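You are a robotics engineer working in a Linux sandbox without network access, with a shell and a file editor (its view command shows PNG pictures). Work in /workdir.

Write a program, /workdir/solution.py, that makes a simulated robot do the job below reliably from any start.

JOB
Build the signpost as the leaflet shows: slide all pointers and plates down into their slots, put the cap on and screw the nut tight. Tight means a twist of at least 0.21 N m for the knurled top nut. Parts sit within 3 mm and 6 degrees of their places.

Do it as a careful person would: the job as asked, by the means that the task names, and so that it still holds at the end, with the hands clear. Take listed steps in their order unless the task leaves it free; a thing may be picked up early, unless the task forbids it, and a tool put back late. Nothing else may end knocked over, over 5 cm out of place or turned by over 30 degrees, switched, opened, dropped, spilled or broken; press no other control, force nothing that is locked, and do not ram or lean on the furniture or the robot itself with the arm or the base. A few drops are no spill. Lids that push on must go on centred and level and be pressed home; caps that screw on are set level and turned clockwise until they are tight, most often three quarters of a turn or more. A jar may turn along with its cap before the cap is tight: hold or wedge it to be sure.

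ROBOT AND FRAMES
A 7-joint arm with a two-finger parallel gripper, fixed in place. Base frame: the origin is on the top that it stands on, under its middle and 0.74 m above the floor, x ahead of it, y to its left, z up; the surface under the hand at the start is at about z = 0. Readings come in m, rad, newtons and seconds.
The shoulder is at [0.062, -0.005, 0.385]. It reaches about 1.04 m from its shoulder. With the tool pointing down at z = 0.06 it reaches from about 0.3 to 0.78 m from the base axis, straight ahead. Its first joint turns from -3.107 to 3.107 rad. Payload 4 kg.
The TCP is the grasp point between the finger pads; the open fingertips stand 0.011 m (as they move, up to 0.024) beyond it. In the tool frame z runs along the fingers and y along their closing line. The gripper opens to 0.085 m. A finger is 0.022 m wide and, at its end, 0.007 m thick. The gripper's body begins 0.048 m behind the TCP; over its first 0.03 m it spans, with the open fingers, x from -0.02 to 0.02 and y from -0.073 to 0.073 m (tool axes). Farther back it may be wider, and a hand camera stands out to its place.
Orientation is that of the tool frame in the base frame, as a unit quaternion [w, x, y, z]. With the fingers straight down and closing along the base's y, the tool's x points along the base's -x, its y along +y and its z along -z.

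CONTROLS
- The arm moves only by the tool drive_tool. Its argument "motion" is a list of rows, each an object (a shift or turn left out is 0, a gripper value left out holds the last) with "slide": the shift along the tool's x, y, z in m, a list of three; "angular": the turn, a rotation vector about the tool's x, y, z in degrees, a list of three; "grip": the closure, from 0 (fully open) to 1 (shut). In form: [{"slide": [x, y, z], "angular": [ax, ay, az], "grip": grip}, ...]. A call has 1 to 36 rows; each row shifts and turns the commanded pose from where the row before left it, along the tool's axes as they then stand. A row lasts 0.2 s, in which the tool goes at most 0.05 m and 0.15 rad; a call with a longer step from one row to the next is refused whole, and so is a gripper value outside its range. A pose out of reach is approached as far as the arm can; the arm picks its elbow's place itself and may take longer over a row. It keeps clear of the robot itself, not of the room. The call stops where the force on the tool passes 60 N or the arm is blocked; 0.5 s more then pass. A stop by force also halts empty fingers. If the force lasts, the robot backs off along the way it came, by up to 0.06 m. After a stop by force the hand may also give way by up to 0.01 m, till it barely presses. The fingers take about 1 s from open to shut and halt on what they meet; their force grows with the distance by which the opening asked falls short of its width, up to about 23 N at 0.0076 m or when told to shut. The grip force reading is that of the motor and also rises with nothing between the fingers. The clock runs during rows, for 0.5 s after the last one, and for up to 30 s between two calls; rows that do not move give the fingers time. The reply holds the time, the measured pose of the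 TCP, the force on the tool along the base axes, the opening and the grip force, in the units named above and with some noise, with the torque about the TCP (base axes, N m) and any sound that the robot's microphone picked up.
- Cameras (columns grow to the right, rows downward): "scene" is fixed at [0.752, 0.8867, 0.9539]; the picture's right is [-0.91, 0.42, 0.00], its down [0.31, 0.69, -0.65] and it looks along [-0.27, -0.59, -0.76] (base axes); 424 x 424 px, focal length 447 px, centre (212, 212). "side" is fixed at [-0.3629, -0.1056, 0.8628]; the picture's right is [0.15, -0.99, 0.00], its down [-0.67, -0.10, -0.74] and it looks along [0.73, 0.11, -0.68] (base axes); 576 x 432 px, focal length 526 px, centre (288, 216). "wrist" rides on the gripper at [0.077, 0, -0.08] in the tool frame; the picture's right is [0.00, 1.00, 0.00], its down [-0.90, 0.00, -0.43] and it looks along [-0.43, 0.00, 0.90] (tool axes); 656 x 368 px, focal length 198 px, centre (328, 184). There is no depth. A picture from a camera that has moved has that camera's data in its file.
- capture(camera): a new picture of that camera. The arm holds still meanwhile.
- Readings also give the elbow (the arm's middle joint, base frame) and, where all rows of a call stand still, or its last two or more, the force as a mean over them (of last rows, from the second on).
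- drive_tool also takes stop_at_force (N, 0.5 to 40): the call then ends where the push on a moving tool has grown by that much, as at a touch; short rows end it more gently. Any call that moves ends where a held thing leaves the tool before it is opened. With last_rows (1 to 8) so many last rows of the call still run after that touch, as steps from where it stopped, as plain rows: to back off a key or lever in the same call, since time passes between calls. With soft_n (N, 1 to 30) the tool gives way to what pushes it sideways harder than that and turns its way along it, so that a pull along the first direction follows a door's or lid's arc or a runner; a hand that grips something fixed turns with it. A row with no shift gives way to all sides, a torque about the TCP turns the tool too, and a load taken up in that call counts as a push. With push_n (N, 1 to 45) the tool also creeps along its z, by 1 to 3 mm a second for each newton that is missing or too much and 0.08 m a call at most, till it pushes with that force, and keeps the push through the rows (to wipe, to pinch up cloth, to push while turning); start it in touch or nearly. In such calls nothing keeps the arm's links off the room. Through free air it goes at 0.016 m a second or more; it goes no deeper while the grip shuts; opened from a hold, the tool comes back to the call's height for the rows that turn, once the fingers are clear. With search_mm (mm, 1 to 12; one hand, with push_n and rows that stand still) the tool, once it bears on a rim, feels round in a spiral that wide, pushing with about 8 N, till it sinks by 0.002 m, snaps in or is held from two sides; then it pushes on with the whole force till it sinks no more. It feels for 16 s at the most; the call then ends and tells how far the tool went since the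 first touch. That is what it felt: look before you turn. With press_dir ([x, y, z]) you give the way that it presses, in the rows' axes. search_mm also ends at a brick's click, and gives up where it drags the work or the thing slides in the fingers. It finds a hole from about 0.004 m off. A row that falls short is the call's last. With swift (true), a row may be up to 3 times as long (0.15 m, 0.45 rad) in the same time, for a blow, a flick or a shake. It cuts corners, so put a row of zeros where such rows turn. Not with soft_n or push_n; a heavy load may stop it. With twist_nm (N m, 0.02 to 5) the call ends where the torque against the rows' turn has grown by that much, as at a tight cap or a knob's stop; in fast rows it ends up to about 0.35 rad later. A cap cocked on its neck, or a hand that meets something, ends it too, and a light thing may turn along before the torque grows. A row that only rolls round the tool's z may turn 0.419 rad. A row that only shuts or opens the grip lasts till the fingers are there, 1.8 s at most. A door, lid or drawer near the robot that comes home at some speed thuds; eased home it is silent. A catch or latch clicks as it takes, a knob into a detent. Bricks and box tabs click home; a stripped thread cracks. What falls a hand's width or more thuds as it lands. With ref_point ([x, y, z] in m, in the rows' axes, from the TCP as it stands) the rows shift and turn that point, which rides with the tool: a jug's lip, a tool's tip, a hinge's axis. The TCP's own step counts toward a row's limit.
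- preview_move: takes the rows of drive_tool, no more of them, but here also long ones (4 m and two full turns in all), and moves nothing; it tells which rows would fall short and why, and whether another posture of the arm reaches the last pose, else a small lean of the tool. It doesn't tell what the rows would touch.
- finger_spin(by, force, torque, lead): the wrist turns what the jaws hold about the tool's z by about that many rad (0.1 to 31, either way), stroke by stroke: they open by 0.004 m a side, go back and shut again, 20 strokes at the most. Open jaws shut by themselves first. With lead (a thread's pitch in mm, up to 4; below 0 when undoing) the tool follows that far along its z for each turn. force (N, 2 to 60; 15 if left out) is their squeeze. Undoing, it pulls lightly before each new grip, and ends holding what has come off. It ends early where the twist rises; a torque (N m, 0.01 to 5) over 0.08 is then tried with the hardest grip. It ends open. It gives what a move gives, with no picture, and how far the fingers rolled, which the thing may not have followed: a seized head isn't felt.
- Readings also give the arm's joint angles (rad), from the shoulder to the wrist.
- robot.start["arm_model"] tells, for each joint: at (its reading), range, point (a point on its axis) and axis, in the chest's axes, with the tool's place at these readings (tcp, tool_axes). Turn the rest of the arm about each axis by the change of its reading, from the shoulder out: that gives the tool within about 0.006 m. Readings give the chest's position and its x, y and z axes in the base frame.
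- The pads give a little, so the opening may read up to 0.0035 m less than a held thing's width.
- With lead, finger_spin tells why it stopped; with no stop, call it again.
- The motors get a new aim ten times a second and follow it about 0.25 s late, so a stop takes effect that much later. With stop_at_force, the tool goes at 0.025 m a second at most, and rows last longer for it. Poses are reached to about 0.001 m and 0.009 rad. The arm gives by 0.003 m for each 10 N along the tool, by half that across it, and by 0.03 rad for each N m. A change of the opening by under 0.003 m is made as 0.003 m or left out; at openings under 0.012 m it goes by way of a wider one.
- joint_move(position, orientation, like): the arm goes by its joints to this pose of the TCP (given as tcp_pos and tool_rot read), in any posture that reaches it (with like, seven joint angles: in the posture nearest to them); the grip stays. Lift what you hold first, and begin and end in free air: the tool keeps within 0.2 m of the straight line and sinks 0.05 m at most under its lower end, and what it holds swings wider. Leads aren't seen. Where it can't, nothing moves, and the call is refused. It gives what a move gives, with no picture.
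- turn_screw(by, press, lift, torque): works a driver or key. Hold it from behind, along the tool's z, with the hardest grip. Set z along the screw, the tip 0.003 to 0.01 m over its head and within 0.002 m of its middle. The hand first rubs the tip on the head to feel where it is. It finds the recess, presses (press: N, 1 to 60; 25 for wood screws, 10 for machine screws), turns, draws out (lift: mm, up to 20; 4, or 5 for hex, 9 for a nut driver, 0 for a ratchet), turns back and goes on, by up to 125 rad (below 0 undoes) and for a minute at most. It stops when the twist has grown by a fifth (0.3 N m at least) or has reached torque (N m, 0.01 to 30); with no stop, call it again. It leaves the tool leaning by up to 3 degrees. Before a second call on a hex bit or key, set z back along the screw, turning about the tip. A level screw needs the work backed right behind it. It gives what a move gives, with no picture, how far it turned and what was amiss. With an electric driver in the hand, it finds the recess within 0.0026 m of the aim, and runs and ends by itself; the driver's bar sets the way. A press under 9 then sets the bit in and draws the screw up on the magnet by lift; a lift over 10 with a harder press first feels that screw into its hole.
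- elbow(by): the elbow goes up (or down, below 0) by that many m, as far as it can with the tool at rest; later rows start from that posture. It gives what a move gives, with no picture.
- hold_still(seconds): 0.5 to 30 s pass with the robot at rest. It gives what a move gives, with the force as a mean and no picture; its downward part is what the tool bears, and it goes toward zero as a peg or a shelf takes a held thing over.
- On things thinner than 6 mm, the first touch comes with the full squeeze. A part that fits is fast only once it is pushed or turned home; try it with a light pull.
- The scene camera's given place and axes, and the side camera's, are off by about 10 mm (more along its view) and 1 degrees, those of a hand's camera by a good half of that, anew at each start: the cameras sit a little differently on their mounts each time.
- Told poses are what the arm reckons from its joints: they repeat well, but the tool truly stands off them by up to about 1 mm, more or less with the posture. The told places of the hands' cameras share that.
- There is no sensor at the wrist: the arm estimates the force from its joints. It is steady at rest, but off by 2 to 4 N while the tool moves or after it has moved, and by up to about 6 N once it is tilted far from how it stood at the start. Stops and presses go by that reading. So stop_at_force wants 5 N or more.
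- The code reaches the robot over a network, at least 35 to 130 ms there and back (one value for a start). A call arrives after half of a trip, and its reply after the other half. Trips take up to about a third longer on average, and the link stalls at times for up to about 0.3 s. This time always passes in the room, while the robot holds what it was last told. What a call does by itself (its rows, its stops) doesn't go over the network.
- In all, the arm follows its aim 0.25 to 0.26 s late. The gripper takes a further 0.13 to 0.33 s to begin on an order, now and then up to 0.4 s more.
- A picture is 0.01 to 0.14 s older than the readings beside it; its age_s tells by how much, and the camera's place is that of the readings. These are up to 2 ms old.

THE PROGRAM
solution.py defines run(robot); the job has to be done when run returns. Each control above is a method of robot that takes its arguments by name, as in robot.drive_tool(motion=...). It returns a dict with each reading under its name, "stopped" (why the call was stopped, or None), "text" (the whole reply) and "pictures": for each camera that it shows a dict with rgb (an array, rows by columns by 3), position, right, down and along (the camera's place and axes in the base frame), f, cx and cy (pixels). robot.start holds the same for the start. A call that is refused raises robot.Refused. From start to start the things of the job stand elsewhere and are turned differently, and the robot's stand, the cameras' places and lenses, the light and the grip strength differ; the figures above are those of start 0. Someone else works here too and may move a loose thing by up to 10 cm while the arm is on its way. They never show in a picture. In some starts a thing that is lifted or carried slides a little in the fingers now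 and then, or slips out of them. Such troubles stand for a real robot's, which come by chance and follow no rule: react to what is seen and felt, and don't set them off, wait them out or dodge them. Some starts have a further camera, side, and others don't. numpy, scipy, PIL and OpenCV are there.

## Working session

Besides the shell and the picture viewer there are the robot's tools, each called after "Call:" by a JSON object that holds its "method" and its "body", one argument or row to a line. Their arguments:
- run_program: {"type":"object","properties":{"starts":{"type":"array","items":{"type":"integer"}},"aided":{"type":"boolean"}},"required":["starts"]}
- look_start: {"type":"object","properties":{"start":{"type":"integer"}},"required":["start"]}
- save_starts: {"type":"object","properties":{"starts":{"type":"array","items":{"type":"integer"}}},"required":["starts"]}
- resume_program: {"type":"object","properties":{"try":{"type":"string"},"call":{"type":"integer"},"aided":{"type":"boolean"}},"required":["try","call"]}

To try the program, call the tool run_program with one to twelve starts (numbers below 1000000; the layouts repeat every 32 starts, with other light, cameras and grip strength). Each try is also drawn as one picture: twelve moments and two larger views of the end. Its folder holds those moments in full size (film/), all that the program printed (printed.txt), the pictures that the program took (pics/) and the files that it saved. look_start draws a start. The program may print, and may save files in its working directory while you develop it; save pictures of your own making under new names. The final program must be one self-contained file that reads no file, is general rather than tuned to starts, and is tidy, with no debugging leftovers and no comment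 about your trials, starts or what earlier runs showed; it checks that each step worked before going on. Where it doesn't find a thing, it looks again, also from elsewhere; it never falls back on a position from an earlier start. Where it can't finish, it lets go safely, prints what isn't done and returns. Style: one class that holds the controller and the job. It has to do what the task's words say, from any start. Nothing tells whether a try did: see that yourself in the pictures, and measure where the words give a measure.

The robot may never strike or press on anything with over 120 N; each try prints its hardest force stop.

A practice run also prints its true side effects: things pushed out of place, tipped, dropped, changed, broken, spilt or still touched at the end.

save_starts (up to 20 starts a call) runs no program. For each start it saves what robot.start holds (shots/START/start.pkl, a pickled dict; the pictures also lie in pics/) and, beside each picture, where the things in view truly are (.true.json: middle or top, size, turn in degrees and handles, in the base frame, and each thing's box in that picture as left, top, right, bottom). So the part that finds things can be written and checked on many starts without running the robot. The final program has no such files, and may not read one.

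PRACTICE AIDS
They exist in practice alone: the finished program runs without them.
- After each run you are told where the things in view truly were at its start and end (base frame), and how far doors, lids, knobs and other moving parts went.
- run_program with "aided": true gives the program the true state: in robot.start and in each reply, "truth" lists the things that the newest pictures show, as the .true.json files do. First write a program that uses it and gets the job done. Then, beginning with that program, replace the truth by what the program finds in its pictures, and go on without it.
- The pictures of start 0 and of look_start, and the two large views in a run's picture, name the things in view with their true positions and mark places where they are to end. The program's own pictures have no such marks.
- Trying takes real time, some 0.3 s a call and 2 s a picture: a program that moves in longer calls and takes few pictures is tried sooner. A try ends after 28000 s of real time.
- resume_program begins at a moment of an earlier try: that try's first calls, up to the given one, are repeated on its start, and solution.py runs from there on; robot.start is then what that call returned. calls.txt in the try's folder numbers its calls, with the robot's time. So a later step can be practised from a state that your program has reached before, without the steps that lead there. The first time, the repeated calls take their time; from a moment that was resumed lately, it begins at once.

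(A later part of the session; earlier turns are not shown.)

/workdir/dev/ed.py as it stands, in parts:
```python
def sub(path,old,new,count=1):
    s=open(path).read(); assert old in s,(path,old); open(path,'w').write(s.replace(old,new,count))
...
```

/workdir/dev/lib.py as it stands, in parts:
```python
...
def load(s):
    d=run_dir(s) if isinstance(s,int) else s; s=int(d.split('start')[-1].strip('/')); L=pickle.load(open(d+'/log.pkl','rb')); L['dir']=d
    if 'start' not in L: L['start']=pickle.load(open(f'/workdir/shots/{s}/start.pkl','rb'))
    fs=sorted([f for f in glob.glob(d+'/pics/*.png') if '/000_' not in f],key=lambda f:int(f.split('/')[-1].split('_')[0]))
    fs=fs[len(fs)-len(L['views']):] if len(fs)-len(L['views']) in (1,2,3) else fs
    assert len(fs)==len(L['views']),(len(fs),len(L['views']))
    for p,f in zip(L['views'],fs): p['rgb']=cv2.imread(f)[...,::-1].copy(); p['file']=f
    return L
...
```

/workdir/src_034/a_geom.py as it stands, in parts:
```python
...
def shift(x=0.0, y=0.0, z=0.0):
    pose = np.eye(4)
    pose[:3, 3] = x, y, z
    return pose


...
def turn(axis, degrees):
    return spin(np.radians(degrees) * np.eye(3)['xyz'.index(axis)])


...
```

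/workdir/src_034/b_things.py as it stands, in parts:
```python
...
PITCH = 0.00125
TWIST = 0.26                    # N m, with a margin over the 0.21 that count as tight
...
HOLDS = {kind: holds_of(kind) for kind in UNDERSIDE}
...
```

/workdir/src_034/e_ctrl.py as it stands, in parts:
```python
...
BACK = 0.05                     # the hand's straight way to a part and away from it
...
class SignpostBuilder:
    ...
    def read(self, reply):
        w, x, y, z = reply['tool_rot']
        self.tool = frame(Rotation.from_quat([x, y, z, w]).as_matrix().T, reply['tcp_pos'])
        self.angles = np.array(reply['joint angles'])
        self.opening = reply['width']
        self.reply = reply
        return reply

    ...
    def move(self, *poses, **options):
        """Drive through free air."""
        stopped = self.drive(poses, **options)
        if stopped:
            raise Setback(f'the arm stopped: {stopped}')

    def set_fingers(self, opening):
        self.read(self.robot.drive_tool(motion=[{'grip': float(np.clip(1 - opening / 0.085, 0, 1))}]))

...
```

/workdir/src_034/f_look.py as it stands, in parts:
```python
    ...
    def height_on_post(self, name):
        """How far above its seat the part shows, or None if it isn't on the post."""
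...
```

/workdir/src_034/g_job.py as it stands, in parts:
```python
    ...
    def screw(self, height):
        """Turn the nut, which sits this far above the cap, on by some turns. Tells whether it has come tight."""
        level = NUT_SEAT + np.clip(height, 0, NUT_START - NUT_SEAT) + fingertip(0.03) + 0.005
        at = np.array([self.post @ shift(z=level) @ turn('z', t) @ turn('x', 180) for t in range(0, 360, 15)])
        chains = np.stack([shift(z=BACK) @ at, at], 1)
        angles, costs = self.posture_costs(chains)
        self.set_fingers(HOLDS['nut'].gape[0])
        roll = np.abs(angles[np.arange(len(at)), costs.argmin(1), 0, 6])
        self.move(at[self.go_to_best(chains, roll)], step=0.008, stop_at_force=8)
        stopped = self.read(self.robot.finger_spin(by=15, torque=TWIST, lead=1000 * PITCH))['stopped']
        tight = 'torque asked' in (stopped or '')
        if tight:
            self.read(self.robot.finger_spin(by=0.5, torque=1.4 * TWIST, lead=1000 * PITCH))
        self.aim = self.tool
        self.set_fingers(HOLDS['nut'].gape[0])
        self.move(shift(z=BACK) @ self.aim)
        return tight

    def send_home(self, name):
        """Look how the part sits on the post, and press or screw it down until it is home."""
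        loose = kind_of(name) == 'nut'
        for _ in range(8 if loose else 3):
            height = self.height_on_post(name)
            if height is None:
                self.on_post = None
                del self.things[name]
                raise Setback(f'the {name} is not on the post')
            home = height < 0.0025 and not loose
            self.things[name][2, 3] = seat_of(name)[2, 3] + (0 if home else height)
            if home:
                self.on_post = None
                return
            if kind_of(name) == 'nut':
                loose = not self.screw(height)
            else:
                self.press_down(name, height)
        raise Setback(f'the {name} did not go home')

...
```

```bash
cd /workdir; for d in runs/02[2-9]_* runs/03[0-4]_*; do n=$(grep -c finger_spin $d/calls.txt 2>/dev/null); [ "${n:-0}" -gt 0 ] && printf "%s:%s " $(basename $d) $n; done; echo; cat dev/debug.py | head -90; cat dev/trace.py | head -60
```

```text
022_start17:4 022_start26:4 023_start1:4 023_start12:4 023_start13:4 023_start2:4 023_start3:4 023_start4:4 023_start5:4 023_start9:4 027_start2:4 029_start10:4 029_start11:4 029_start14:4 029_start15:4 029_start16:4 029_start18:4 029_start19:4 029_start20:5 029_start21:4 029_start25:4 029_start6:4 030_start39:4 030_start49:6 030_start50:4 030_start54:4 030_start55:4 030_start59:4 030_start60:4 030_start61:4 030_start63:4 033_start34:4 033_start36:5 033_start37:4 033_start41:4 033_start44:4 033_start45:5 033_start64:5 033_start65:4 033_start67:4 033_start88:4 033_start94:4 034_start100:4 034_start101:4 034_start102:4 034_start103:7 034_start104:4 034_start105:4 034_start106:4 034_start107:4 034_start108:4 034_start109:4 034_start110:4 034_start111:4 


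# ======== dev only
import pickle, time
LOG=[]
T0=time.time()
NOTES=open('notes.txt','w')
def note(*a): print('[%4.0f|%4.0f]'%(LAST.get('clock',0),time.time()-T0),*a,file=NOTES,flush=True)
LAST={}
class Spy:
    def __init__(s,r): s.r=r; s.start=r.start; s.Refused=r.Refused; s.n=0; s.truth={t['name']:t for t in r.start.get('truth',[])}
    def __getattr__(s,name):
        def call(**k):
            try: rep=getattr(s.r,name)(**k)
            except s.r.Refused as e:
                note('REFUSED',name,e,'from',np.round(LAST['joint angles'],2),'to',np.round(k.get('like',[0]),2),np.round(k.get('position',[0]),3)); raise
            s.n+=1
            if 'clock' in rep: LAST.update(rep)
            if name=='joint_move' and not rep.get('stopped') and np.abs(np.array(rep['joint angles'])-k['like']).max()>.12: note('call',s.n,'POSTURE',np.round(k['like'],2),np.round(rep['joint angles'],2))
            for t in rep.get('truth',[]): s.truth[t['name']]=t
            if name=='capture':
                p=dict(list(rep['pictures'].values())[0]); p['cam']=k['camera']; p['n']=s.n; p['truth']=rep.get('truth'); p['reply']={a:b for a,b in LAST.items() if a not in('pictures','truth','text')}
                p['rgb']=None; LOG.append(p)
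            if rep.get('sound') or 'sound' in rep.get('text',''): note('call',s.n,'SOUND',[l for l in rep['text'].split('\n') if 'sound' in l])
            if rep.get('stopped'): note('call',s.n,name,'STOPPED',rep['stopped'])
            return rep
        return call
def save(extra):
    pickle.dump({'views':LOG,**extra},open('log.pkl','wb'))

def angle_between(a,b): return np.degrees(np.arccos(np.clip(np.dot(a,b),-1,1)))
import traceback
np.set_printoptions(suppress=True,linewidth=200)
def mm(step): return np.round(np.array(step)*[1e3,1e3,1e3,57.3,57.3,57.3],1)
def mid_true(n,P): return apply(P,{'pointer':[.1025,0,0],'plate':[.0055,0,0],'cap':[0,0,.008],'nut':[0,0,.0125],'rack':[0,0,.014],'stand':[0,0,.013],'leaflet':[0,0,.1325]}[kind_of(n)])
def versus(b,n,P):
    t=b.robot.truth.get(n)
    if P is None: return 'None'
    if t is None: return str((mid_true(n,P)*1000).round())
    per={'cap':90,'nut':1e-9,'stand':180}.get(kind_of(n),360)
    return 'd%s yaw%.0f tilt%.0f/%s'%(((mid_true(n,P)-t['centre'])*1000).round().astype(int),(heading(P)-t['yaw']+per/2)%per-per/2,angle_between(P[:3,2],UP),t['tilt'])
def hs(kind,h):
    H=HOLDS[kind]; g=H.grip[h]; z=-g[:3,2]
    return '(x%.0f z%.0f l%.0f%s%s%s)'%(g[0,3]*1000,g[2,3]*1000,np.degrees(np.arctan2(z[0],np.hypot(z[1],z[2]))),'' if H.fits[h] else '*',' edge' if kind=='pointer' and H.width[h]>.01 else ' T' if H.width[h]<.0039 else '',' tip' if H.tipped[h,2,2]<1 else '')
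def wrap(name,after):
    f=getattr(SignpostBuilder,name)
    def g(b,*a,**k):
        r=f(b,*a,**k)
        try: after(b,r,*a,**k)
        except Exception: note(traceback.format_exc())
        return r
    setattr(SignpostBuilder,name,g)
def snap(b):
    return {k:(dict(v) if isinstance(v,dict) else list(v) if isinstance(v,list) else v) for k,v in vars(b).items() if k in('post','mount','things','done','held','on_post','in_hand','grasped','hold','room','aim','tool','angles','opening')}
SNAPS={}
NOMINAL=frame([[0,1,0],[-.903,0,-.4297],[-.4297,0,.903]],[.077,0,-.08])
wrap('find_post',lambda b,r:note(b.robot.n,'post',b.post[:2,3].round(4),round(heading(b.post),1),'lens',mm(step_of(inverse(NOMINAL)@b.mount))))
wrap('refine_post',lambda b,r,v:note(b.robot.n,'post',b.post[:2,3].round(4),round(heading(b.post),1),'lens',mm(step_of(inverse(NOMINAL)@b.mount))))
SC={}; RU={}
_ru=legibility
def legibility(v,n,P):
    r=_ru(v,n,P); RU[n]='%.2f/%.2f'%tuple(r.max(0)); return r
wrap('search',lambda b,r,n,v,**k:SC.__setitem__(n,round(float(r[0]),2)))
def off(b,n):
    t=b.robot.truth.get(n); P=b.things.get(n)
    return P is None or SC[n]<.45 or (t is not None and np.abs(mid_true(n,P)-t['centre']).max()>.012)
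wrap('survey',lambda b,r,v,names:note(b.robot.n,'survey',*['| '+n[:5]+' %.2f '%SC[n]+versus(b,n,b.things.get(n)) for n in names if len(names)==1 or off(b,n)]))
wrap('press_down',lambda b,r,n,h:note(b.robot.n,'PRESSED',n,h))
wrap('screw',lambda b,r,h:note(b.robot.n,' screw',r))
wrap('locate',lambda b,r,n:note(b.robot.n,'locate',n,versus(b,n,b.things.get(n)),SC[n],RU.get(n,'')))
wrap('gauge',lambda b,r:note(b.robot.n,' gauge',hs(kind_of(b.held),b.hold),'w',b.opening,mm(step_of(b.in_hand@HOLDS[kind_of(b.held)].grip[b.hold])),versus(b,b.held,b.tool@b.in_hand),'m',*MATCH) or MATCH.clear())
MATCH=[]
_bf=between_fingers
def between_fingers(*a):
    r=_bf(*a); MATCH.append(round(r[0],2)); return r
wrap('let_go',lambda b,r,P:note(b.robot.n,' let go'))
wrap('height_on_post',lambda b,r,n:note(b.robot.n,'height',n,r and round(r*1000),versus(b,n,b.post@seat_of(n))))
IN=[None]
_feel=SignpostBuilder.feel_in
def feel(b,seat,depth):
    IN[0]=seat; IN[1:]=[[]]
    try: return _feel(b,seat,depth)
    finally:
        IN[0]=None; note(b.robot.n,'  steps',len(IN[1]),'sight',*SIGHT); SIGHT.clear()
        for l in IN[1]: print('         .',l,file=NOTES)
SignpostBuilder.feel_in=feel
SIGHT=[]
wrap('sight_post',lambda b,r,v:SIGHT.append((r@(b.post@IN[0])[:3,:3]*1000).round(1)[:2]))
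def stepped(b,r):
    if IN[0] is None: return
    foot=shift(z=UNDERSIDE[kind_of(b.held)]); G=b.post@shift(z=rise_of(b.held))@IN[0]@foot
```

```bash
cd /workdir; cat > solution.py <<'E'
import numpy as np
def run(robot):
    def yaw():
        r = robot.capture(camera='wrist')
        return [(t['yaw'], t['foot_top_z']) for t in r.get('truth') or [] if 'nut' in t['name']]
    print(yaw())
    for by, tq in ((15, 0.26), (3, 0.26), (3, 0.26), (3, 0.26), (3, 0.3), (3, 0.3), (3, 0.36), (3, 0.36), (3, 0.5)):
        r = robot.finger_spin(by=by, torque=tq, force=60, lead=1.25 if by > 5 else 0)
        print(tq, r['clock'], [l for l in r['text'].split('\n') if l.startswith(('fingers', 'strokes', 'stopped', 'tcp_pos'))], yaw())
    r = robot.drive_tool(motion=[{'grip': 1}])
    print(r['gripper_force'], r['width'])
    def hold():
        rs = [robot.hold_still(seconds=0.5) for _ in range(8)]
        return np.mean([r['ft_torque'][2] for r in rs]).round(3), np.std([r['ft_torque'][2] for r in rs]).round(3), rs[-1]['joint angles'][6]
    print(hold())
    for k in range(10):
        robot.drive_tool(motion=[{'angular': [0, 0, 0.7]}])
        print(k, hold(), yaw())
    robot.drive_tool(motion=[{'grip': 0.45}])
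    print(hold())
E
```

```text
(no output)
```

Call:
{"method": "resume_program", "body": {
  "try": "034_start103",
  "call": 667,
  "aided": true
}}

```text
start 103: the program ran to its end; ended at 1706 s after 137 calls; force stops 0; side effects: none; picture: runs/042_start103/film.png
truly, at the start (base frame, m): yellow pointer middle [0.241, 0.173, 0.034], turned -176.0 degrees; pink pointer middle [0.475, 0.123, 0.04], turned 89.0 degrees; brown pointer middle [0.387, 0.197, 0.04], turned 101.0 degrees; blue pointer middle [0.353, -0.592, 0.04], turned -87.0 degrees; red pointer middle [0.299, -0.595, 0.04], turned -87.0 degrees; green pointer middle [0.148, -0.324, 0.028], turned 76.0 degrees; snowflake plate middle [0.237, -0.159, 0.051], turned -168.0 degrees; house name plate middle [0.219, -0.071, 0.051], turned -168.0 degrees; post cap middle [0.116, -0.539, 0.008], turned 47.0 degrees; knurled top nut middle [0.287, -0.402, 0.013], turned -80.0 degrees
truly, at the end (base frame, m): yellow pointer middle [0.34, -0.086, 0.186], turned 90.0 degrees; pink pointer middle [0.34, -0.086, 0.131], turned 90.0 degrees; brown pointer middle [0.34, -0.086, 0.076], turned 90.0 degrees; blue pointer middle [0.34, -0.314, 0.186], turned -90.0 degrees; red pointer middle [0.34, -0.314, 0.131], turned -90.0 degrees; green pointer middle [0.34, -0.314, 0.076], turned -90.0 degrees; snowflake plate middle [0.323, -0.2, 0.091], turned 180.0 degrees; house name plate middle [0.323, -0.2, 0.174], turned -180.0 degrees; post cap middle [0.34, -0.2, 0.225], turned 90.0 degrees; knurled top nut middle [0.34, -0.2, 0.246], turned -70.0 degrees; plate stand middle [0.228, -0.115, 0.013], turned -78.0 degrees
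[(5.0, [0.235, 0.26])]
0.26 1354.6 ['tcp_pos: [0.3402, -0.1998, 0.2639]', 'fingers rolled: 9.652', 'strokes: 7'] [(-70.0, [0.233, 0.258])]
0.26 1407.6 ['tcp_pos: [0.3403, -0.2002, 0.2656]', 'fingers rolled: 3.002', 'strokes: 7'] [(-70.0, [0.233, 0.258])]
0.26 1450.8 ['tcp_pos: [0.3404, -0.2015, 0.2672]', 'fingers rolled: 3.002', 'strokes: 5'] [(-71.0, [0.233, 0.258])]
0.26 1473.6 ['tcp_pos: [0.34, -0.2001, 0.2673]', 'fingers rolled: 0.017', 'strokes: 2', 'stopped: the twist at the wrist rose to the torque asked for'] [(-71.0, [0.233, 0.258])]
0.3 1498.5 ['tcp_pos: [0.3396, -0.1994, 0.2673]', 'fingers rolled: 1.012', 'strokes: 4', 'stopped: the twist at the wrist rose to the torque asked for'] [(-71.0, [0.233, 0.258])]
0.3 1518.8 ['tcp_pos: [0.3401, -0.1987, 0.2692]', 'fingers rolled: 3.002', 'strokes: 2'] [(-71.0, [0.233, 0.258])]
0.36 1559.0 ['tcp_pos: [0.3399, -0.1993, 0.2708]', 'fingers rolled: 3.002', 'strokes: 4'] [(-71.0, [0.233, 0.258])]
0.36 1588.4 ['tcp_pos: [0.3398, -0.1995, 0.2788]', 'fingers rolled: 3.002', 'strokes: 3'] [(-71.0, [0.233, 0.258])]
0.5 1590.7 ['tcp_pos: [0.3403, -0.1989, 0.2818]', 'fingers rolled: 0.0', 'strokes: 0', 'stopped: the grip shut on nothing'] [(-71.0, [0.233, 0.258])]
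15.6 0.0
(np.float64(0.075), np.float64(0.005), -2.705)
0 (np.float64(0.095), np.float64(0.005), -2.712) [(-71.0, [0.233, 0.258])]
1 (np.float64(0.211), np.float64(0.003), -2.724) [(-71.0, [0.233, 0.258])]
2 (np.float64(0.042), np.float64(0.004), -2.731) [(-71.0, [0.233, 0.258])]
3 (np.float64(0.108), np.float64(0.004), -2.744) [(-71.0, [0.233, 0.258])]
4 (np.float64(0.076), np.float64(0.007), -2.751) [(-71.0, [0.233, 0.258])]
5 (np.float64(0.114), np.float64(0.005), -2.761) [(-70.0, [0.233, 0.258])]
6 (np.float64(0.154), np.float64(0.005), -2.768) [(-70.0, [0.233, 0.258])]
7 (np.float64(0.143), np.float64(0.004), -2.78) [(-70.0, [0.233, 0.258])]
8 (np.float64(0.045), np.float64(0.005), -2.791) [(-70.0, [0.233, 0.258])]
9 (np.float64(0.048), np.float64(0.004), -2.798) [(-70.0, [0.233, 0.258])]
(np.float64(0.082), np.float64(0.004), -2.798)
```

Call:
{"method": "resume_program", "body": {
  "try": "034_start104",
  "call": 522,
  "aided": true
}}

```text
start 104: the program ran to its end; ended at 1323 s after 137 calls; force stops 0; side effects: none; picture: runs/043_start104/film.png
truly, at the start (base frame, m): yellow pointer middle [0.542, 0.349, 0.028], turned 104.0 degrees; pink pointer middle [0.78, 0.021, 0.028], turned 60.0 degrees; brown pointer middle [0.747, 0.174, 0.04], turned 77.0 degrees; blue pointer middle [0.245, -0.373, 0.028], turned -148.0 degrees; red pointer middle [0.407, -0.121, 0.031], turned -142.0 degrees; green pointer middle [0.281, -0.175, 0.028], turned 131.0 degrees; snowflake plate middle [0.402, 0.14, 0.051], turned 112.0 degrees; house name plate middle [0.486, 0.174, 0.051], turned 112.0 degrees; post cap middle [0.346, 0.002, 0.008], turned -145.0 degrees; knurled top nut middle [0.521, 0.041, 0.013], turned -66.0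 degrees; plate stand middle [0.444, 0.157, 0.013], turned -158.0 degrees
truly, at the end (base frame, m): yellow pointer middle [0.533, 0.052, 0.186], turned 45.0 degrees; pink pointer middle [0.533, 0.052, 0.131], turned 45.0 degrees; brown pointer middle [0.533, 0.052, 0.076], turned 45.0 degrees; blue pointer middle [0.372, -0.109, 0.186], turned -135.0 degrees; red pointer middle [0.372, -0.109, 0.131], turned -135.0 degrees; green pointer middle [0.372, -0.109, 0.076], turned -135.0 degrees; snowflake plate middle [0.44, -0.016, 0.091], turned 135.0 degrees; house name plate middle [0.441, -0.016, 0.174], turned 135.0 degrees; post cap middle [0.453, -0.028, 0.225], turned 135.0 degrees; knurled top nut middle [0.453, -0.028, 0.246], turned -38.0 degrees; plate stand middle [0.444, 0.157, 0.013], turned -158.0 degrees; pointer stand middle [0.71, 0.109, 0.014], turned -110.0 degrees; pointer stand middle [0.187, -0.251, 0.014], turned -135.0 degrees; leaflet middle [0.46, -0.424, 0.133], turned -131.0 degrees
[(37.0, [0.235, 0.26])]
0.26 1084.9 ['tcp_pos: [0.4526, -0.028, 0.2622]', 'fingers rolled: 7.383', 'strokes: 5', 'stopped: the twist at the wrist rose to the torque asked for'] [(-38.0, [0.233, 0.258])]
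0.26 1097.9 ['tcp_pos: [0.4525, -0.0281, 0.2621]', 'fingers rolled: 0.0', 'strokes: 2', 'stopped: the twist at the wrist rose to the torque asked for'] [(-38.0, [0.233, 0.258])]
0.26 1111.5 ['tcp_pos: [0.4525, -0.0278, 0.2619]', 'fingers rolled: 0.0', 'strokes: 2', 'stopped: the twist at the wrist rose to the torque asked for'] [(-38.0, [0.233, 0.258])]
0.26 1124.9 ['tcp_pos: [0.4525, -0.0277, 0.2617]', 'fingers rolled: 0.017', 'strokes: 2', 'stopped: the twist at the wrist rose to the torque asked for'] [(-38.0, [0.233, 0.258])]
0.3 1138.6 ['tcp_pos: [0.4524, -0.0271, 0.2613]', 'fingers rolled: 0.0', 'strokes: 2', 'stopped: the twist at the wrist rose to the torque asked for'] [(-38.0, [0.233, 0.258])]
0.3 1152.2 ['tcp_pos: [0.4524, -0.0269, 0.261]', 'fingers rolled: 0.0', 'strokes: 2', 'stopped: the twist at the wrist rose to the torque asked for'] [(-39.0, [0.233, 0.258])]
0.36 1165.9 ['tcp_pos: [0.4524, -0.0272, 0.2608]', 'fingers rolled: 0.017', 'strokes: 2', 'stopped: the twist at the wrist rose to the torque asked for'] [(-39.0, [0.233, 0.258])]
0.36 1179.7 ['tcp_pos: [0.4524, -0.0271, 0.2608]', 'fingers rolled: 0.017', 'strokes: 2', 'stopped: the twist at the wrist rose to the torque asked for'] [(-39.0, [0.233, 0.258])]
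0.5 1200.8 ['tcp_pos: [0.4535, -0.028, 0.2612]', 'fingers rolled: 3.002', 'strokes: 3'] [(-39.0, [0.233, 0.258])]
34.2 0.0296
(np.float64(-0.382), np.float64(0.067), -1.857)
0 (np.float64(-0.342), np.float64(0.073), -1.869) [(-38.0, [0.233, 0.258])]
1 (np.float64(-0.328), np.float64(0.086), -1.876) [(-38.0, [0.233, 0.258])]
2 (np.float64(-0.374), np.float64(0.081), -1.888) [(-38.0, [0.233, 0.258])]
3 (np.float64(-0.387), np.float64(0.093), -1.892) [(-38.0, [0.233, 0.258])]
4 (np.float64(-0.178), np.float64(0.103), -1.904) [(-38.0, [0.233, 0.258])]
5 (np.float64(-0.151), np.float64(0.103), -1.911) [(-38.0, [0.233, 0.258])]
6 (np.float64(-0.108), np.float64(0.099), -1.92) [(-38.0, [0.233, 0.258])]
7 (np.float64(-0.091), np.float64(0.16), -1.936) [(-38.0, [0.233, 0.258])]
8 (np.float64(-0.015), np.float64(0.176), -1.944) [(-38.0, [0.233, 0.258])]
9 (np.float64(0.035), np.float64(0.173), -1.953) [(-38.0, [0.233, 0.258])]
(np.float64(-0.15), np.float64(0.011), -1.953)
```

```bash
cd /workdir; cp tmp/final_034.py solution.py
```

```text
(no output)
```

```bash
cd /workdir; cat > tmp/slip.py <<'E'
import numpy as np
np.set_printoptions(suppress=True, linewidth=200)
def run(robot):
    def yaw():
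        r = robot.capture(camera='wrist')
        return [(t['yaw']) for t in r.get('truth') or [] if 'nut' in t['name']]
    def series(n=14):
        out = []
        for k in range(n):
            r = robot.drive_tool(motion=[{'angular': [0, 0, 2]}] * 2)
            out.append(r['ft_torque'][2])
        return np.array(out), r
    def back(n=14):
        robot.drive_tool(motion=[{'angular': [0, 0, -4]}] * n)
    r = robot.hold_still(seconds=0.5)
    z = r['tcp_pos'][2]
    print('start', r['tcp_pos'], r['joint angles'], yaw())
    for want in (0.2615, 0.2585, 0.266, 0.2615):
        robot.drive_tool(motion=[{'slide': [0, 0, z - want]}]); z = want
        base, r = series(); back()
        r = robot.drive_tool(motion=[{'grip': 1}])
        print('z', r['tcp_pos'], 'grip', r['gripper_force'], r['width'], 'force', r['force'])
        got, r = series()
        print(' base', base.round(2), base[1:].mean().round(3))
        print(' got ', got.round(2), got[3:].mean().round(3), 'diff', (got[3:].mean() - base[1:].mean()).round(3), r['gripper_force'], r['width'], r['force'], r['tcp_pos'])
        print(' hold', [robot.hold_still(seconds=0.5)['ft_torque'][2] for _ in range(6)], yaw())
        robot.drive_tool(motion=[{'grip': 0.45}]); back()
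E
cp tmp/slip.py solution.py
```

```text
(no output)
```

Call:
{"method": "resume_program", "body": {
  "try": "034_start103",
  "call": 705,
  "aided": true
}}

```text
start 103: the program ran to its end; ended at 1768 s after 162 calls; force stops 0; side effects: none; picture: runs/044_start103/film.png
truly, at the start (base frame, m): yellow pointer middle [0.241, 0.173, 0.034], turned -176.0 degrees; pink pointer middle [0.475, 0.123, 0.04], turned 89.0 degrees; brown pointer middle [0.387, 0.197, 0.04], turned 101.0 degrees; blue pointer middle [0.353, -0.592, 0.04], turned -87.0 degrees; red pointer middle [0.299, -0.595, 0.04], turned -87.0 degrees; green pointer middle [0.148, -0.324, 0.028], turned 76.0 degrees; snowflake plate middle [0.237, -0.159, 0.051], turned -168.0 degrees; house name plate middle [0.219, -0.071, 0.051], turned -168.0 degrees; post cap middle [0.116, -0.539, 0.008], turned 47.0 degrees; knurled top nut middle [0.287, -0.402, 0.013], turned -80.0 degrees
truly, at the end (base frame, m): yellow pointer middle [0.34, -0.086, 0.186], turned 90.0 degrees; pink pointer middle [0.34, -0.086, 0.131], turned 90.0 degrees; brown pointer middle [0.34, -0.086, 0.076], turned 90.0 degrees; blue pointer middle [0.34, -0.314, 0.186], turned -90.0 degrees; red pointer middle [0.34, -0.314, 0.131], turned -90.0 degrees; green pointer middle [0.34, -0.314, 0.076], turned -90.0 degrees; snowflake plate middle [0.323, -0.2, 0.091], turned 180.0 degrees; house name plate middle [0.323, -0.2, 0.174], turned -180.0 degrees; post cap middle [0.34, -0.2, 0.225], turned 90.0 degrees; knurled top nut middle [0.34, -0.2, 0.246], turned -73.0 degrees; plate stand middle [0.228, -0.115, 0.013], turned -78.0 degrees
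start [0.3402, -0.1993, 0.2628] [0.052, 0.353, 0.871, 2.075, -0.358, 0.864, -1.044] [-72.0]
z [0.3403, -0.1994, 0.2612] grip 19.7 0.0293 force [-2.2, 1.1, 1.3]
 base [ 0.05  0.16  0.07  0.09  0.08  0.02  0.13  0.06  0.18  0.17 -0.03  0.18  0.18 -0.02] 0.098
 got  [0.55 0.4  0.26 0.3  0.28 0.18 0.   0.5  0.3  0.3  0.33 0.13 0.16 0.12] 0.236 diff 0.139 20.0 0.0293 [0.7, -1.2, -0.4] [0.3405, -0.1995, 0.2613]
 hold [0.04, -0.01, 0.0, -0.01, -0.02, 0.0] [-72.0]
z [0.3403, -0.1994, 0.2585] grip 19.8 0.0293 force [-1.5, 0.1, 0.0]
 base [0.03 0.08 0.26 0.04 0.14 0.33 0.05 0.17 0.15 0.19 0.17 0.08 0.12 0.21] 0.153
 got  [0.48 0.31 0.42 0.31 0.31 0.13 0.17 0.42 0.34 0.31 0.29 0.38 0.22 0.1 ] 0.271 diff 0.118 20.0 0.0293 [-0.2, -0.4, 0.1] [0.3404, -0.1998, 0.2589]
 hold [-0.01, -0.11, -0.12, -0.11, -0.13, -0.13] [-72.0]
z [0.3403, -0.1995, 0.2658] grip 20.0 0.0293 force [-0.4, 0.4, 0.9]
 base [ 0.15  0.03  0.    0.03  0.14  0.14 -0.01  0.13  0.02  0.22  0.18  0.21  0.23  0.07] 0.107
 got  [0.38 0.38 0.28 0.35 0.25 0.1  0.   0.34 0.37 0.22 0.4  0.27 0.18 0.16] 0.24 diff 0.133 19.7 0.0293 [-1.8, -0.2, 1.6] [0.3403, -0.1997, 0.266]
 hold [0.01, 0.0, 0.08, 0.0, -0.02, 0.04] [-72.0]
z [0.3403, -0.1997, 0.2612] grip 19.7 0.0293 force [-1.2, 0.8, 1.1]
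 base [ 0.2   0.27  0.17  0.09  0.01  0.07  0.17  0.17 -0.02  0.11  0.12  0.12  0.15  0.03] 0.112
 got  [0.45 0.29 0.44 0.24 0.37 0.11 0.3  0.48 0.39 0.31 0.34 0.23 0.29 0.27] 0.303 diff 0.19 20.0 0.0293 [-1.9, -0.2, -0.5] [0.3403, -0.1995, 0.2613]
 hold [0.23, 0.08, 0.14, 0.12, 0.04, 0.13] [-73.0]
```

Call:
{"method": "resume_program", "body": {
  "try": "034_start104",
  "call": 524,
  "aided": true
}}

```text
start 104: the program ran to its end; ended at 1279 s after 162 calls; force stops 0; side effects: none; picture: runs/045_start104/film.png
truly, at the start (base frame, m): yellow pointer middle [0.542, 0.349, 0.028], turned 104.0 degrees; pink pointer middle [0.78, 0.021, 0.028], turned 60.0 degrees; brown pointer middle [0.747, 0.174, 0.04], turned 77.0 degrees; blue pointer middle [0.245, -0.373, 0.028], turned -148.0 degrees; red pointer middle [0.407, -0.121, 0.031], turned -142.0 degrees; green pointer middle [0.281, -0.175, 0.028], turned 131.0 degrees; snowflake plate middle [0.402, 0.14, 0.051], turned 112.0 degrees; house name plate middle [0.486, 0.174, 0.051], turned 112.0 degrees; post cap middle [0.346, 0.002, 0.008], turned -145.0 degrees; knurled top nut middle [0.521, 0.041, 0.013], turned -66.0 degrees; plate stand middle [0.444, 0.157, 0.013], turned -158.0 degrees
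truly, at the end (base frame, m): yellow pointer middle [0.533, 0.052, 0.186], turned 45.0 degrees; pink pointer middle [0.533, 0.052, 0.131], turned 45.0 degrees; brown pointer middle [0.533, 0.052, 0.076], turned 45.0 degrees; blue pointer middle [0.372, -0.109, 0.186], turned -135.0 degrees; red pointer middle [0.372, -0.109, 0.131], turned -135.0 degrees; green pointer middle [0.372, -0.109, 0.076], turned -135.0 degrees; snowflake plate middle [0.44, -0.016, 0.091], turned 135.0 degrees; house name plate middle [0.441, -0.016, 0.174], turned 135.0 degrees; post cap middle [0.453, -0.028, 0.225], turned 135.0 degrees; knurled top nut middle [0.453, -0.028, 0.246], turned -40.0 degrees; plate stand middle [0.444, 0.157, 0.013], turned -158.0 degrees; pointer stand middle [0.71, 0.109, 0.014], turned -110.0 degrees; leaflet middle [0.46, -0.424, 0.133], turned -131.0 degrees; pointer stand middle [0.187, -0.251, 0.014], turned -135.0 degrees
start [0.4531, -0.0296, 0.2611] [0.48, 0.447, 0.768, 1.923, -0.386, 0.922, -1.484] [-39.0]
z [0.4523, -0.0291, 0.2616] grip 33.3 0.0293 force [-1.5, -0.9, 1.0]
 base [-0.22 -0.19 -0.17 -0.19 -0.19 -0.16 -0.15 -0.17 -0.16 -0.14 -0.07 -0.16 -0.16 -0.05] -0.151
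 got  [ 0.37  0.42  0.22  0.17  0.04 -0.05 -0.16  0.15  0.43  0.18  0.22  0.22  0.07 -0.1 ] 0.106 diff 0.257 33.5 0.0296 [1.3, 1.7, 0.4] [0.4527, -0.0285, 0.2612]
 hold [-0.33, -0.44, -0.36, -0.1, -0.45, -0.26] [-39.0]
z [0.4525, -0.029, 0.2588] grip 33.5 0.0293 force [-1.2, 0.5, 1.3]
 base [-0.19 -0.15 -0.1   0.04 -0.04 -0.24 -0.1  -0.21 -0.12 -0.13 -0.13 -0.22 -0.24 -0.14] -0.137
 got  [ 0.36  0.26  0.2   0.14  0.02  0.   -0.04 -0.12  0.17  0.29  0.16  0.13  0.06 -0.17] 0.058 diff 0.195 33.3 0.0296 [-2.0, 3.9, 2.0] [0.4524, -0.0286, 0.2583]
 hold [-0.15, -0.53, -0.18, -0.55, -0.2, -0.36] [-39.0]
z [0.4526, -0.0286, 0.2662] grip 34.1 0.0293 force [-1.8, 0.8, 1.2]
 base [-0.18 -0.27 -0.12 -0.13 -0.13 -0.19 -0.21 -0.16 -0.16 -0.18 -0.02 -0.31 -0.27 -0.36] -0.193
 got  [ 0.25  0.24  0.09  0.    0.1   0.01 -0.15  0.09  0.41  0.19  0.2   0.07 -0.17 -0.14] 0.055 diff 0.249 32.9 0.0296 [-0.4, 2.7, 1.0] [0.4525, -0.0286, 0.2657]
 hold [-0.38, -0.25, -0.45, -0.26, -0.15, -0.22] [-40.0]
z [0.4526, -0.0289, 0.2616] grip 33.5 0.0293 force [0.1, 0.3, 1.0]
 base [ 0.02 -0.13 -0.15 -0.09 -0.18 -0.19 -0.15 -0.08 -0.16 -0.16 -0.11 -0.17 -0.19 -0.17] -0.148
 got  [ 0.18  0.32  0.2   0.16  0.03  0.12 -0.04 -0.03  0.14  0.32  0.24  0.06  0.09 -0.01] 0.098 diff 0.247 33.9 0.0296 [1.1, 3.4, -0.9] [0.4519, -0.0288, 0.2612]
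 hold [0.0, -0.24, 0.01, -0.05, -0.31, -0.25] [-40.0]
```

```bash
cd /workdir; cp tmp/final_034.py solution.py
```

```text
(no output)
```

```bash
cd /workdir; cat > tmp/slip2.py <<'E'
import numpy as np
np.set_printoptions(suppress=True, linewidth=200)
def run(robot):
    def yaw():
        r = robot.capture(camera='wrist')
        return [(t['yaw']) for t in r.get('truth') or [] if 'nut' in t['name']]
    for _ in range(3):
        r = robot.finger_spin(by=15, torque=0.1, lead=1.25)
        print(r['clock'], [l for l in r['text'].split('\n') if l.startswith(('fingers', 'strokes', 'stopped', 'tcp_pos', 'joint a'))], yaw())
        if r['stopped'] and r['tcp_pos'][2] < 0.2625: break
    robot.drive_tool(motion=[{'grip': 0.45}])
    robot.drive_tool(motion=[{'angular': [0, 0, -6]}] * 6)
    for k in range(8):
        r0 = robot.drive_tool(motion=[{'grip': 1}]); y0 = yaw()
        r = robot.drive_tool(motion=[{'angular': [0, 0, 1]}] * 36); y1 = yaw()
        r2 = robot.drive_tool(motion=[{'grip': 0.45}])
        print(k, r['clock'], y0, y1, yaw(), r0['ft_torque'][2], r['ft_torque'][2], r2['ft_torque'][2], r['tcp_pos'], [l for l in r['text'].split('\n') if 'sound' in l])
        robot.drive_tool(motion=[{'angular': [0, 0, -7]}] * 6)
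E
cp tmp/slip2.py solution.py
```

```text
(no output)
```

Call:
{"method": "resume_program", "body": {
  "try": "034_start103",
  "call": 667,
  "aided": true
}}

```text
start 103: the program ran to its end; ended at 1462 s after 64 calls; force stops 0; side effects: none; picture: runs/046_start103/film.png
truly, at the start (base frame, m): yellow pointer middle [0.241, 0.173, 0.034], turned -176.0 degrees; pink pointer middle [0.475, 0.123, 0.04], turned 89.0 degrees; brown pointer middle [0.387, 0.197, 0.04], turned 101.0 degrees; blue pointer middle [0.353, -0.592, 0.04], turned -87.0 degrees; red pointer middle [0.299, -0.595, 0.04], turned -87.0 degrees; green pointer middle [0.148, -0.324, 0.028], turned 76.0 degrees; snowflake plate middle [0.237, -0.159, 0.051], turned -168.0 degrees; house name plate middle [0.219, -0.071, 0.051], turned -168.0 degrees; post cap middle [0.116, -0.539, 0.008], turned 47.0 degrees; knurled top nut middle [0.287, -0.402, 0.013], turned -80.0 degrees
truly, at the end (base frame, m): yellow pointer middle [0.34, -0.086, 0.186], turned 90.0 degrees; pink pointer middle [0.34, -0.086, 0.131], turned 90.0 degrees; brown pointer middle [0.34, -0.086, 0.076], turned 90.0 degrees; blue pointer middle [0.34, -0.314, 0.186], turned -90.0 degrees; red pointer middle [0.34, -0.314, 0.131], turned -90.0 degrees; green pointer middle [0.34, -0.314, 0.076], turned -90.0 degrees; snowflake plate middle [0.323, -0.2, 0.091], turned 180.0 degrees; house name plate middle [0.323, -0.2, 0.174], turned -180.0 degrees; post cap middle [0.34, -0.2, 0.225], turned 90.0 degrees; knurled top nut middle [0.34, -0.2, 0.246], turned -71.0 degrees; plate stand middle [0.228, -0.115, 0.013], turned -78.0 degrees
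1335.2 ['tcp_pos: [0.34, -0.1996, 0.2628]', 'joint angles: [0.063, 0.361, 0.892, 2.07, -0.37, 0.874, -0.941]', 'fingers rolled: 7.54', 'strokes: 5', 'stopped: the twist at the wrist rose to the torque asked for'] [-69.0]
1347.2 ['tcp_pos: [0.3401, -0.1993, 0.2628]', 'joint angles: [0.065, 0.361, 0.892, 2.072, -0.37, 0.873, -0.955]', 'fingers rolled: 0.017', 'strokes: 2', 'stopped: the twist at the wrist rose to the torque asked for'] [-69.0]
1359.0 ['tcp_pos: [0.3402, -0.1991, 0.2628]', 'joint angles: [0.063, 0.36, 0.89, 2.073, -0.368, 0.873, -0.963]', 'fingers rolled: 0.017', 'strokes: 2', 'stopped: the twist at the wrist rose to the torque asked for'] [-70.0]
0 1371.9 [-70.0] [-70.0] [-70.0] 0.08 0.16 0.05 [0.34, -0.1995, 0.2628] []
1 1384.5 [-70.0] [-70.0] [-70.0] 0.15 0.13 0.06 [0.3403, -0.1992, 0.2629] []
2 1397.1 [-70.0] [-70.0] [-70.0] 0.11 0.33 0.18 [0.3403, -0.1991, 0.2627] []
3 1409.6 [-70.0] [-71.0] [-71.0] 0.17 0.25 0.03 [0.3402, -0.1989, 0.2629] []
4 1422.0 [-71.0] [-71.0] [-71.0] -0.05 0.29 0.06 [0.3402, -0.1994, 0.2632] []
5 1434.4 [-71.0] [-71.0] [-71.0] 0.12 -0.05 -0.09 [0.3401, -0.1998, 0.2631] []
6 1446.8 [-71.0] [-71.0] [-71.0] 0.06 0.13 0.03 [0.34, -0.1997, 0.2631] []
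7 1459.2 [-71.0] [-71.0] [-71.0] 0.25 0.29 0.12 [0.3402, -0.1997, 0.2634] []
```

Call:
{"method": "resume_program", "body": {
  "try": "034_start104",
  "call": 522,
  "aided": true
}}

```text
start 104: the program ran to its end; ended at 1186 s after 60 calls; force stops 0; side effects: none; picture: runs/047_start104/film.png
truly, at the start (base frame, m): yellow pointer middle [0.542, 0.349, 0.028], turned 104.0 degrees; pink pointer middle [0.78, 0.021, 0.028], turned 60.0 degrees; brown pointer middle [0.747, 0.174, 0.04], turned 77.0 degrees; blue pointer middle [0.245, -0.373, 0.028], turned -148.0 degrees; red pointer middle [0.407, -0.121, 0.031], turned -142.0 degrees; green pointer middle [0.281, -0.175, 0.028], turned 131.0 degrees; snowflake plate middle [0.402, 0.14, 0.051], turned 112.0 degrees; house name plate middle [0.486, 0.174, 0.051], turned 112.0 degrees; post cap middle [0.346, 0.002, 0.008], turned -145.0 degrees; knurled top nut middle [0.521, 0.041, 0.013], turned -66.0 degrees; plate stand middle [0.444, 0.157, 0.013], turned -158.0 degrees
truly, at the end (base frame, m): yellow pointer middle [0.533, 0.052, 0.186], turned 45.0 degrees; pink pointer middle [0.533, 0.052, 0.131], turned 45.0 degrees; brown pointer middle [0.533, 0.052, 0.076], turned 45.0 degrees; blue pointer middle [0.372, -0.109, 0.186], turned -135.0 degrees; red pointer middle [0.372, -0.109, 0.131], turned -135.0 degrees; green pointer middle [0.372, -0.109, 0.076], turned -135.0 degrees; snowflake plate middle [0.44, -0.016, 0.091], turned 135.0 degrees; house name plate middle [0.441, -0.016, 0.174], turned 135.0 degrees; post cap middle [0.453, -0.028, 0.225], turned 135.0 degrees; knurled top nut middle [0.453, -0.028, 0.246], turned -40.0 degrees; plate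 stand middle [0.444, 0.157, 0.013], turned -158.0 degrees; pointer stand middle [0.71, 0.109, 0.014], turned -110.0 degrees; pointer stand middle [0.187, -0.251, 0.014], turned -135.0 degrees; leaflet middle [0.46, -0.424, 0.133], turned -131.0 degrees
1080.4 ['tcp_pos: [0.4526, -0.0283, 0.262]', 'joint angles: [0.433, 0.433, 0.696, 1.916, -0.347, 0.918, -0.97]', 'fingers rolled: 7.383', 'strokes: 5', 'stopped: the twist at the wrist rose to the torque asked for'] [-37.0]
0 1092.5 [-37.0] [-38.0] [-38.0] -0.04 -0.13 -0.07 [0.4525, -0.0282, 0.2621] []
1 1105.6 [-38.0] [-38.0] [-38.0] -0.33 0.14 -0.06 [0.4524, -0.0281, 0.2619] []
2 1118.7 [-38.0] [-38.0] [-38.0] -0.18 0.05 -0.22 [0.4524, -0.028, 0.2616] []
3 1131.5 [-38.0] [-39.0] [-39.0] -0.06 0.26 -0.06 [0.4524, -0.0282, 0.2622] []
4 1144.4 [-39.0] [-39.0] [-39.0] -0.32 0.4 -0.12 [0.4523, -0.0281, 0.2622] []
5 1157.0 [-39.0] [-39.0] [-39.0] -0.47 -0.11 -0.13 [0.4525, -0.0283, 0.2622] []
6 1169.7 [-39.0] [-40.0] [-40.0] 0.02 0.02 -0.15 [0.4523, -0.0283, 0.262] []
7 1182.9 [-40.0] [-40.0] [-40.0] -0.22 0.11 -0.19 [0.4522, -0.0282, 0.2618] []
```

```bash
cd /workdir; cp tmp/final_034.py solution.py
```

```text
(no output)
```

```bash
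cd /workdir; cat > tmp/gf.py <<'E'
import glob,pickle,numpy as np
out=[]
for d in sorted(glob.glob('runs/0[23][0-9]_*')):
    try: L=pickle.load(open(d+'/log.pkl','rb'))
    except Exception: continue
    g=[p['reply']['gripper_force'] for p in L['views'] if p['reply'] and .028<p['reply'].get('width',0)<.031 and p['reply']['gripper_force']>8]
    n=open(d+'/calls.txt').read().count('finger_spin')
    if g: out.append((round(float(np.median(g)),1),d[5:],n))
print(sorted(out))
E
python tmp/gf.py; grep -h finger_spin runs/030_start49/notes.txt runs/029_start20/notes.txt runs/033_start36/notes.txt runs/033_start64/notes.txt; tail -14 runs/030_start49/notes.txt | cut -c1-160
```

```text
[(19.9, '029_start16', 4), (19.9, '033_start36', 5), (20.8, '030_start40', 0), (20.9, '030_start49', 6), (21.0, '033_start64', 5), (22.6, '021_start0', 4), (22.7, '030_start60', 4), (22.9, '020_start0', 10), (23.9, '033_start45', 5), (24.7, '029_start20', 5), (25.6, '022_start19', 0), (25.6, '023_start19', 0), (25.8, '029_start19', 4), (26.5, '030_start56', 0), (26.6, '033_start41', 4), (26.7, '023_start3', 4), (27.3, '022_start3', 0), (27.6, '022_start23', 0), (27.6, '023_start13', 4), (27.6, '031_start54', 0), (27.6, '032_start54', 0), (27.8, '030_start54', 4), (27.9, '023_start9', 4), (27.9, '033_start65', 4), (28.6, '029_start21', 4), (28.7, '027_start2', 4), (28.8, '026_start2', 0), (28.8, '030_start50', 4), (28.9, '021_start7', 4), (28.9, '022_start26', 4), (28.9, '029_start10', 4), (29.0, '023_start2', 4), (30.8, '029_start11', 4), (32.7, '022_start17', 4), (32.7, '033_start34', 4), (32.8, '029_start24', 0), (33.7, '029_start18', 4), (33.9, '033_start37', 4), (34.7, '021_start8', 4), (34.9, '023_start4', 4), (34.9, '028_start4', 0), (35.7, '023_start12', 4), (35.8, '030_start55', 4), (36.5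, '029_start25', 4), (36.9, '029_start14', 4), (37.0, '030_start39', 4), (38.6, '023_start1', 4), (38.8, '030_start63', 4), (38.9, '033_start67', 4), (39.9, '030_start61', 4), (40.7, '030_start59', 4), (40.9, '029_start6', 4), (41.8, '033_start88', 4), (42.1, '033_start44', 4), (42.9, '023_start5', 4), (43.8, '029_start15', 4), (43.9, '033_start94', 4)]
[1722|2520] call 901 finger_spin STOPPED the twist at the wrist rose to the torque asked for
[1756|2563] call 912 finger_spin STOPPED the twist at the wrist rose to the torque asked for
[1518|2514] call 690 finger_spin STOPPED the twist at the wrist rose to the torque asked for
[1213|2275] call 554 finger_spin STOPPED the twist at the wrist rose to the torque asked for
[1213|2333] call 556 finger_spin STOPPED the twist at the wrist rose to the torque asked for
         . 868 [ 0.1  0.4 -6.1  0.1  0.2 -0.2] lag[0.6 0.6 0.5] F[2.1 0.7 0.4]
[1502|2259] 871  let go
[1508|2264] 874 height knurled top nut 8 d[-1  0 -7] yaw-0 tilt0/0
[1583|2353] 881  screw False
[1589|2359] 885 height knurled top nut 3 d[-1  0 -4] yaw-0 tilt0/0
[1664|2448] 892  screw False
[1670|2454] 896 height knurled top nut 4 d[-1  0 -1] yaw-0 tilt0/0
[1722|2520] call 901 finger_spin STOPPED the twist at the wrist rose to the torque asked for
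[1731|2533] 904  screw True
[1735|2537] 907 height knurled top nut 3 d[-1  0  0] yaw-0 tilt0/0
[1756|2563] call 912 finger_spin STOPPED the twist at the wrist rose to the torque asked for
[1765|2577] 915  screw True
[1769|2581] 918 height knurled top nut 2 d[-1  0  0] yaw-0 tilt0/0
[1769|2581] end 10
```

```bash
cd /workdir; for k in "knurled top nut" "post cap" "pointer" "plate"; do echo "$k"; grep -h "height.*$k" runs/02[2-9]_*/notes.txt runs/03[0-3]_*/notes.txt | sed -E 's/.* (-?[0-9]+|None) d\[ *(-?[0-9]+) +(-?[0-9]+) +(-?[0-9]+)\].*/\1 \4/' | awk '$2>=-1 && $2<=1 {print $1}' | sort -n | uniq -c | tr '\n' ';'; echo; done
```

```text
knurled top nut
      1 -3;      1 -2;      5 -1;     29 1;     17 2;      2 3;      1 4;
post cap
     24 -1;      4 1;
pointer
      1 -1;
plate
      6 -1;     40 1;      6 2;
```

```bash
cd /workdir; cat > tmp/ed1.py <<'E'
exec(open('dev/ed.py').read())
sub('src/g_job.py', '''        stopped = self.read(self.robot.finger_spin(by=15, torque=TWIST, lead=1000 * PITCH))['stopped']
        tight = 'torque asked' in (stopped or '')
        if tight:
            self.read(self.robot.finger_spin(by=0.5, torque=1.4 * TWIST, lead=1000 * PITCH))
        self.aim = self.tool
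        self.set_fingers(HOLDS['nut'].gape[0])
        self.move(shift(z=BACK) @ self.aim)
        return tight
''', '''        stopped = self.read(self.robot.finger_spin(by=15, torque=0.7 * TWIST, lead=1000 * PITCH))['stopped']
        self.aim = self.tool
        tight = 'torque asked' in (stopped or '') and self.tighten()
        self.set_fingers(HOLDS['nut'].gape[0])
        self.move(shift(z=BACK) @ self.aim)
        return tight

    def tighten(self):
        """Turn the seated nut slowly in the hardest grip until its twist is felt, and on until it is finger tight and
        the pads slip. Tells whether the twist was felt."""
        self.move(self.aim @ turn('z', np.degrees(min(self.angles[6], 0))))     # room for the wrist to roll
        self.set_fingers(0)
        roll = [{'angular': [0, 0, 1.5]}] * 36
        felt = self.read(self.robot.drive_tool(motion=roll, twist_nm=TWIST))['stopped']
        self.read(self.robot.drive_tool(motion=roll))
        self.aim = self.tool
        return bool(felt)
''')
sub('src/g_job.py', '''        for _ in range(8 if loose else 3):
            height = self.height_on_post(name)''', '''        for go in range(8 if loose else 3):
            height = self.height_on_post(name)''')
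sub('src/g_job.py', '''            home = height < 0.0025 and not loose
''', '''            home = height < 0.0025 + 0.001 * min(go, 2) and not loose       # what won't yield is the picture's error
''')
E
python tmp/ed1.py; awk 'length>120 {print FILENAME": "FNR}' src/*.py; cat dev/mkres.py; cat dev/t4.py; sed -n 60,120p dev/trace.py
```

```text
import sys,pickle,base64,glob
exec(open('/workdir/dev/lib.py').read())
def build(run,n,script,done=()):
    L=pickle.load(open(f'/workdir/runs/{run}/log.pkl','rb'))
    k=max(k for k in L['snaps'] if k<=n); state={'snap':L['snaps'][k],'start':L['start']}
    src=''.join(open(f).read() for f in sorted(glob.glob('/workdir/src/*.py')))+open('/workdir/dev/debug.py').read()+open('/workdir/dev/trace.py').read()
    src+='\nimport base64\nSTATE=pickle.loads(base64.b64decode(%r))\n'%base64.b64encode(pickle.dumps(state))
    src+='''
def resumed(robot):
    robot.start={**STATE['start'],**robot.start}
    spy=Spy(robot); spy.n=%d; b=SignpostBuilder(spy); b.__dict__.update(STATE['snap']); b.aim=b.tool; b.room[0]=TABLE
    return b
'''%n
    open('/workdir/solution.py','w').write(src+open(script).read()); print('snap',k,state['snap']['held'],state['snap']['done'])
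build(sys.argv[1],int(sys.argv[2]),sys.argv[3])
def run(robot):
    b=resumed(robot)
    try:
        for n in ['knurled top nut','post cap','snowflake plate','yellow pointer']:
            def get():
                if b.held not in (None,n): b.park()
                x=b.held is None and b.barring(n)
                if x: note('barring',x); b.pick(x,b.locate(x),SETTING_DOWN[kind_of(x)].min(0)); b.park()
                b.fetch(n); b.park()
            note('GOT',n,b.attempt(get))
    except Exception: note(traceback.format_exc())
    finally: finish(b)
    foot=shift(z=UNDERSIDE[kind_of(b.held)]); G=b.post@shift(z=rise_of(b.held))@IN[0]@foot
    IN[1].append('%d %s lag%s F%s'%(b.robot.n,mm(step_of(inverse(G)@b.tool@b.in_hand@foot)),((b.tool[:3,3]-b.aim[:3,3])@G[:3,:3]*1000).round(1),(np.array(b.reply['force'])@G[:3,:3]).round(1)))
wrap('check_grip',stepped)
_rec=SignpostBuilder.recover
def rec(b):
    import sys; e=sys.exc_info()[1]
    note(b.robot.n,'SETBACK',str(e).replace('; the commanded pose is now the measured one',''),'@',' '.join(f.name for f in traceback.extract_tb(e.__traceback__) if f.name not in('g','feel','attempt'))); _rec(b)
SignpostBuilder.recover=rec
wrap('explore',lambda b,r,*a:note(b.robot.n,'  explored',r and len(r)))
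wrap('drag',lambda b,r,n:note(b.robot.n,'DRAGGED',n,b.things[n][:3,3].round(3)))
wrap('park',lambda b,r:note(b.robot.n,' parked'))
wrap('in_the_way',lambda b,r,n:r and note(b.robot.n,'in the way of',n,':',r))
_read=SignpostBuilder.read
def read_(b,reply):
    SNAPS[getattr(b.robot,'n',0)]=snap(b); return _read(b,reply)
SignpostBuilder.read=read_
def finish(b):
    save({'post':b.post,'mount':b.mount,'truth':b.robot.truth,'snaps':SNAPS,'start':{k:v for k,v in b.robot.start.items() if k not in('pictures','truth')}}); note('end',len(b.done))

_lk=likeness
def likeness(v,sh,c,P):
    r=_lk(v,sh,c,P); LK[:]=[round(float(r),2),len(v),round(float(edge_match(v[0],sh,P,P[None])[0]),2) if len(v)==1 else None]; return r
LK=[]
wrap('pick',lambda b,r,n,v,e:note(b.robot.n,' picked',hs(kind_of(n),b.hold),'last',LK))
```

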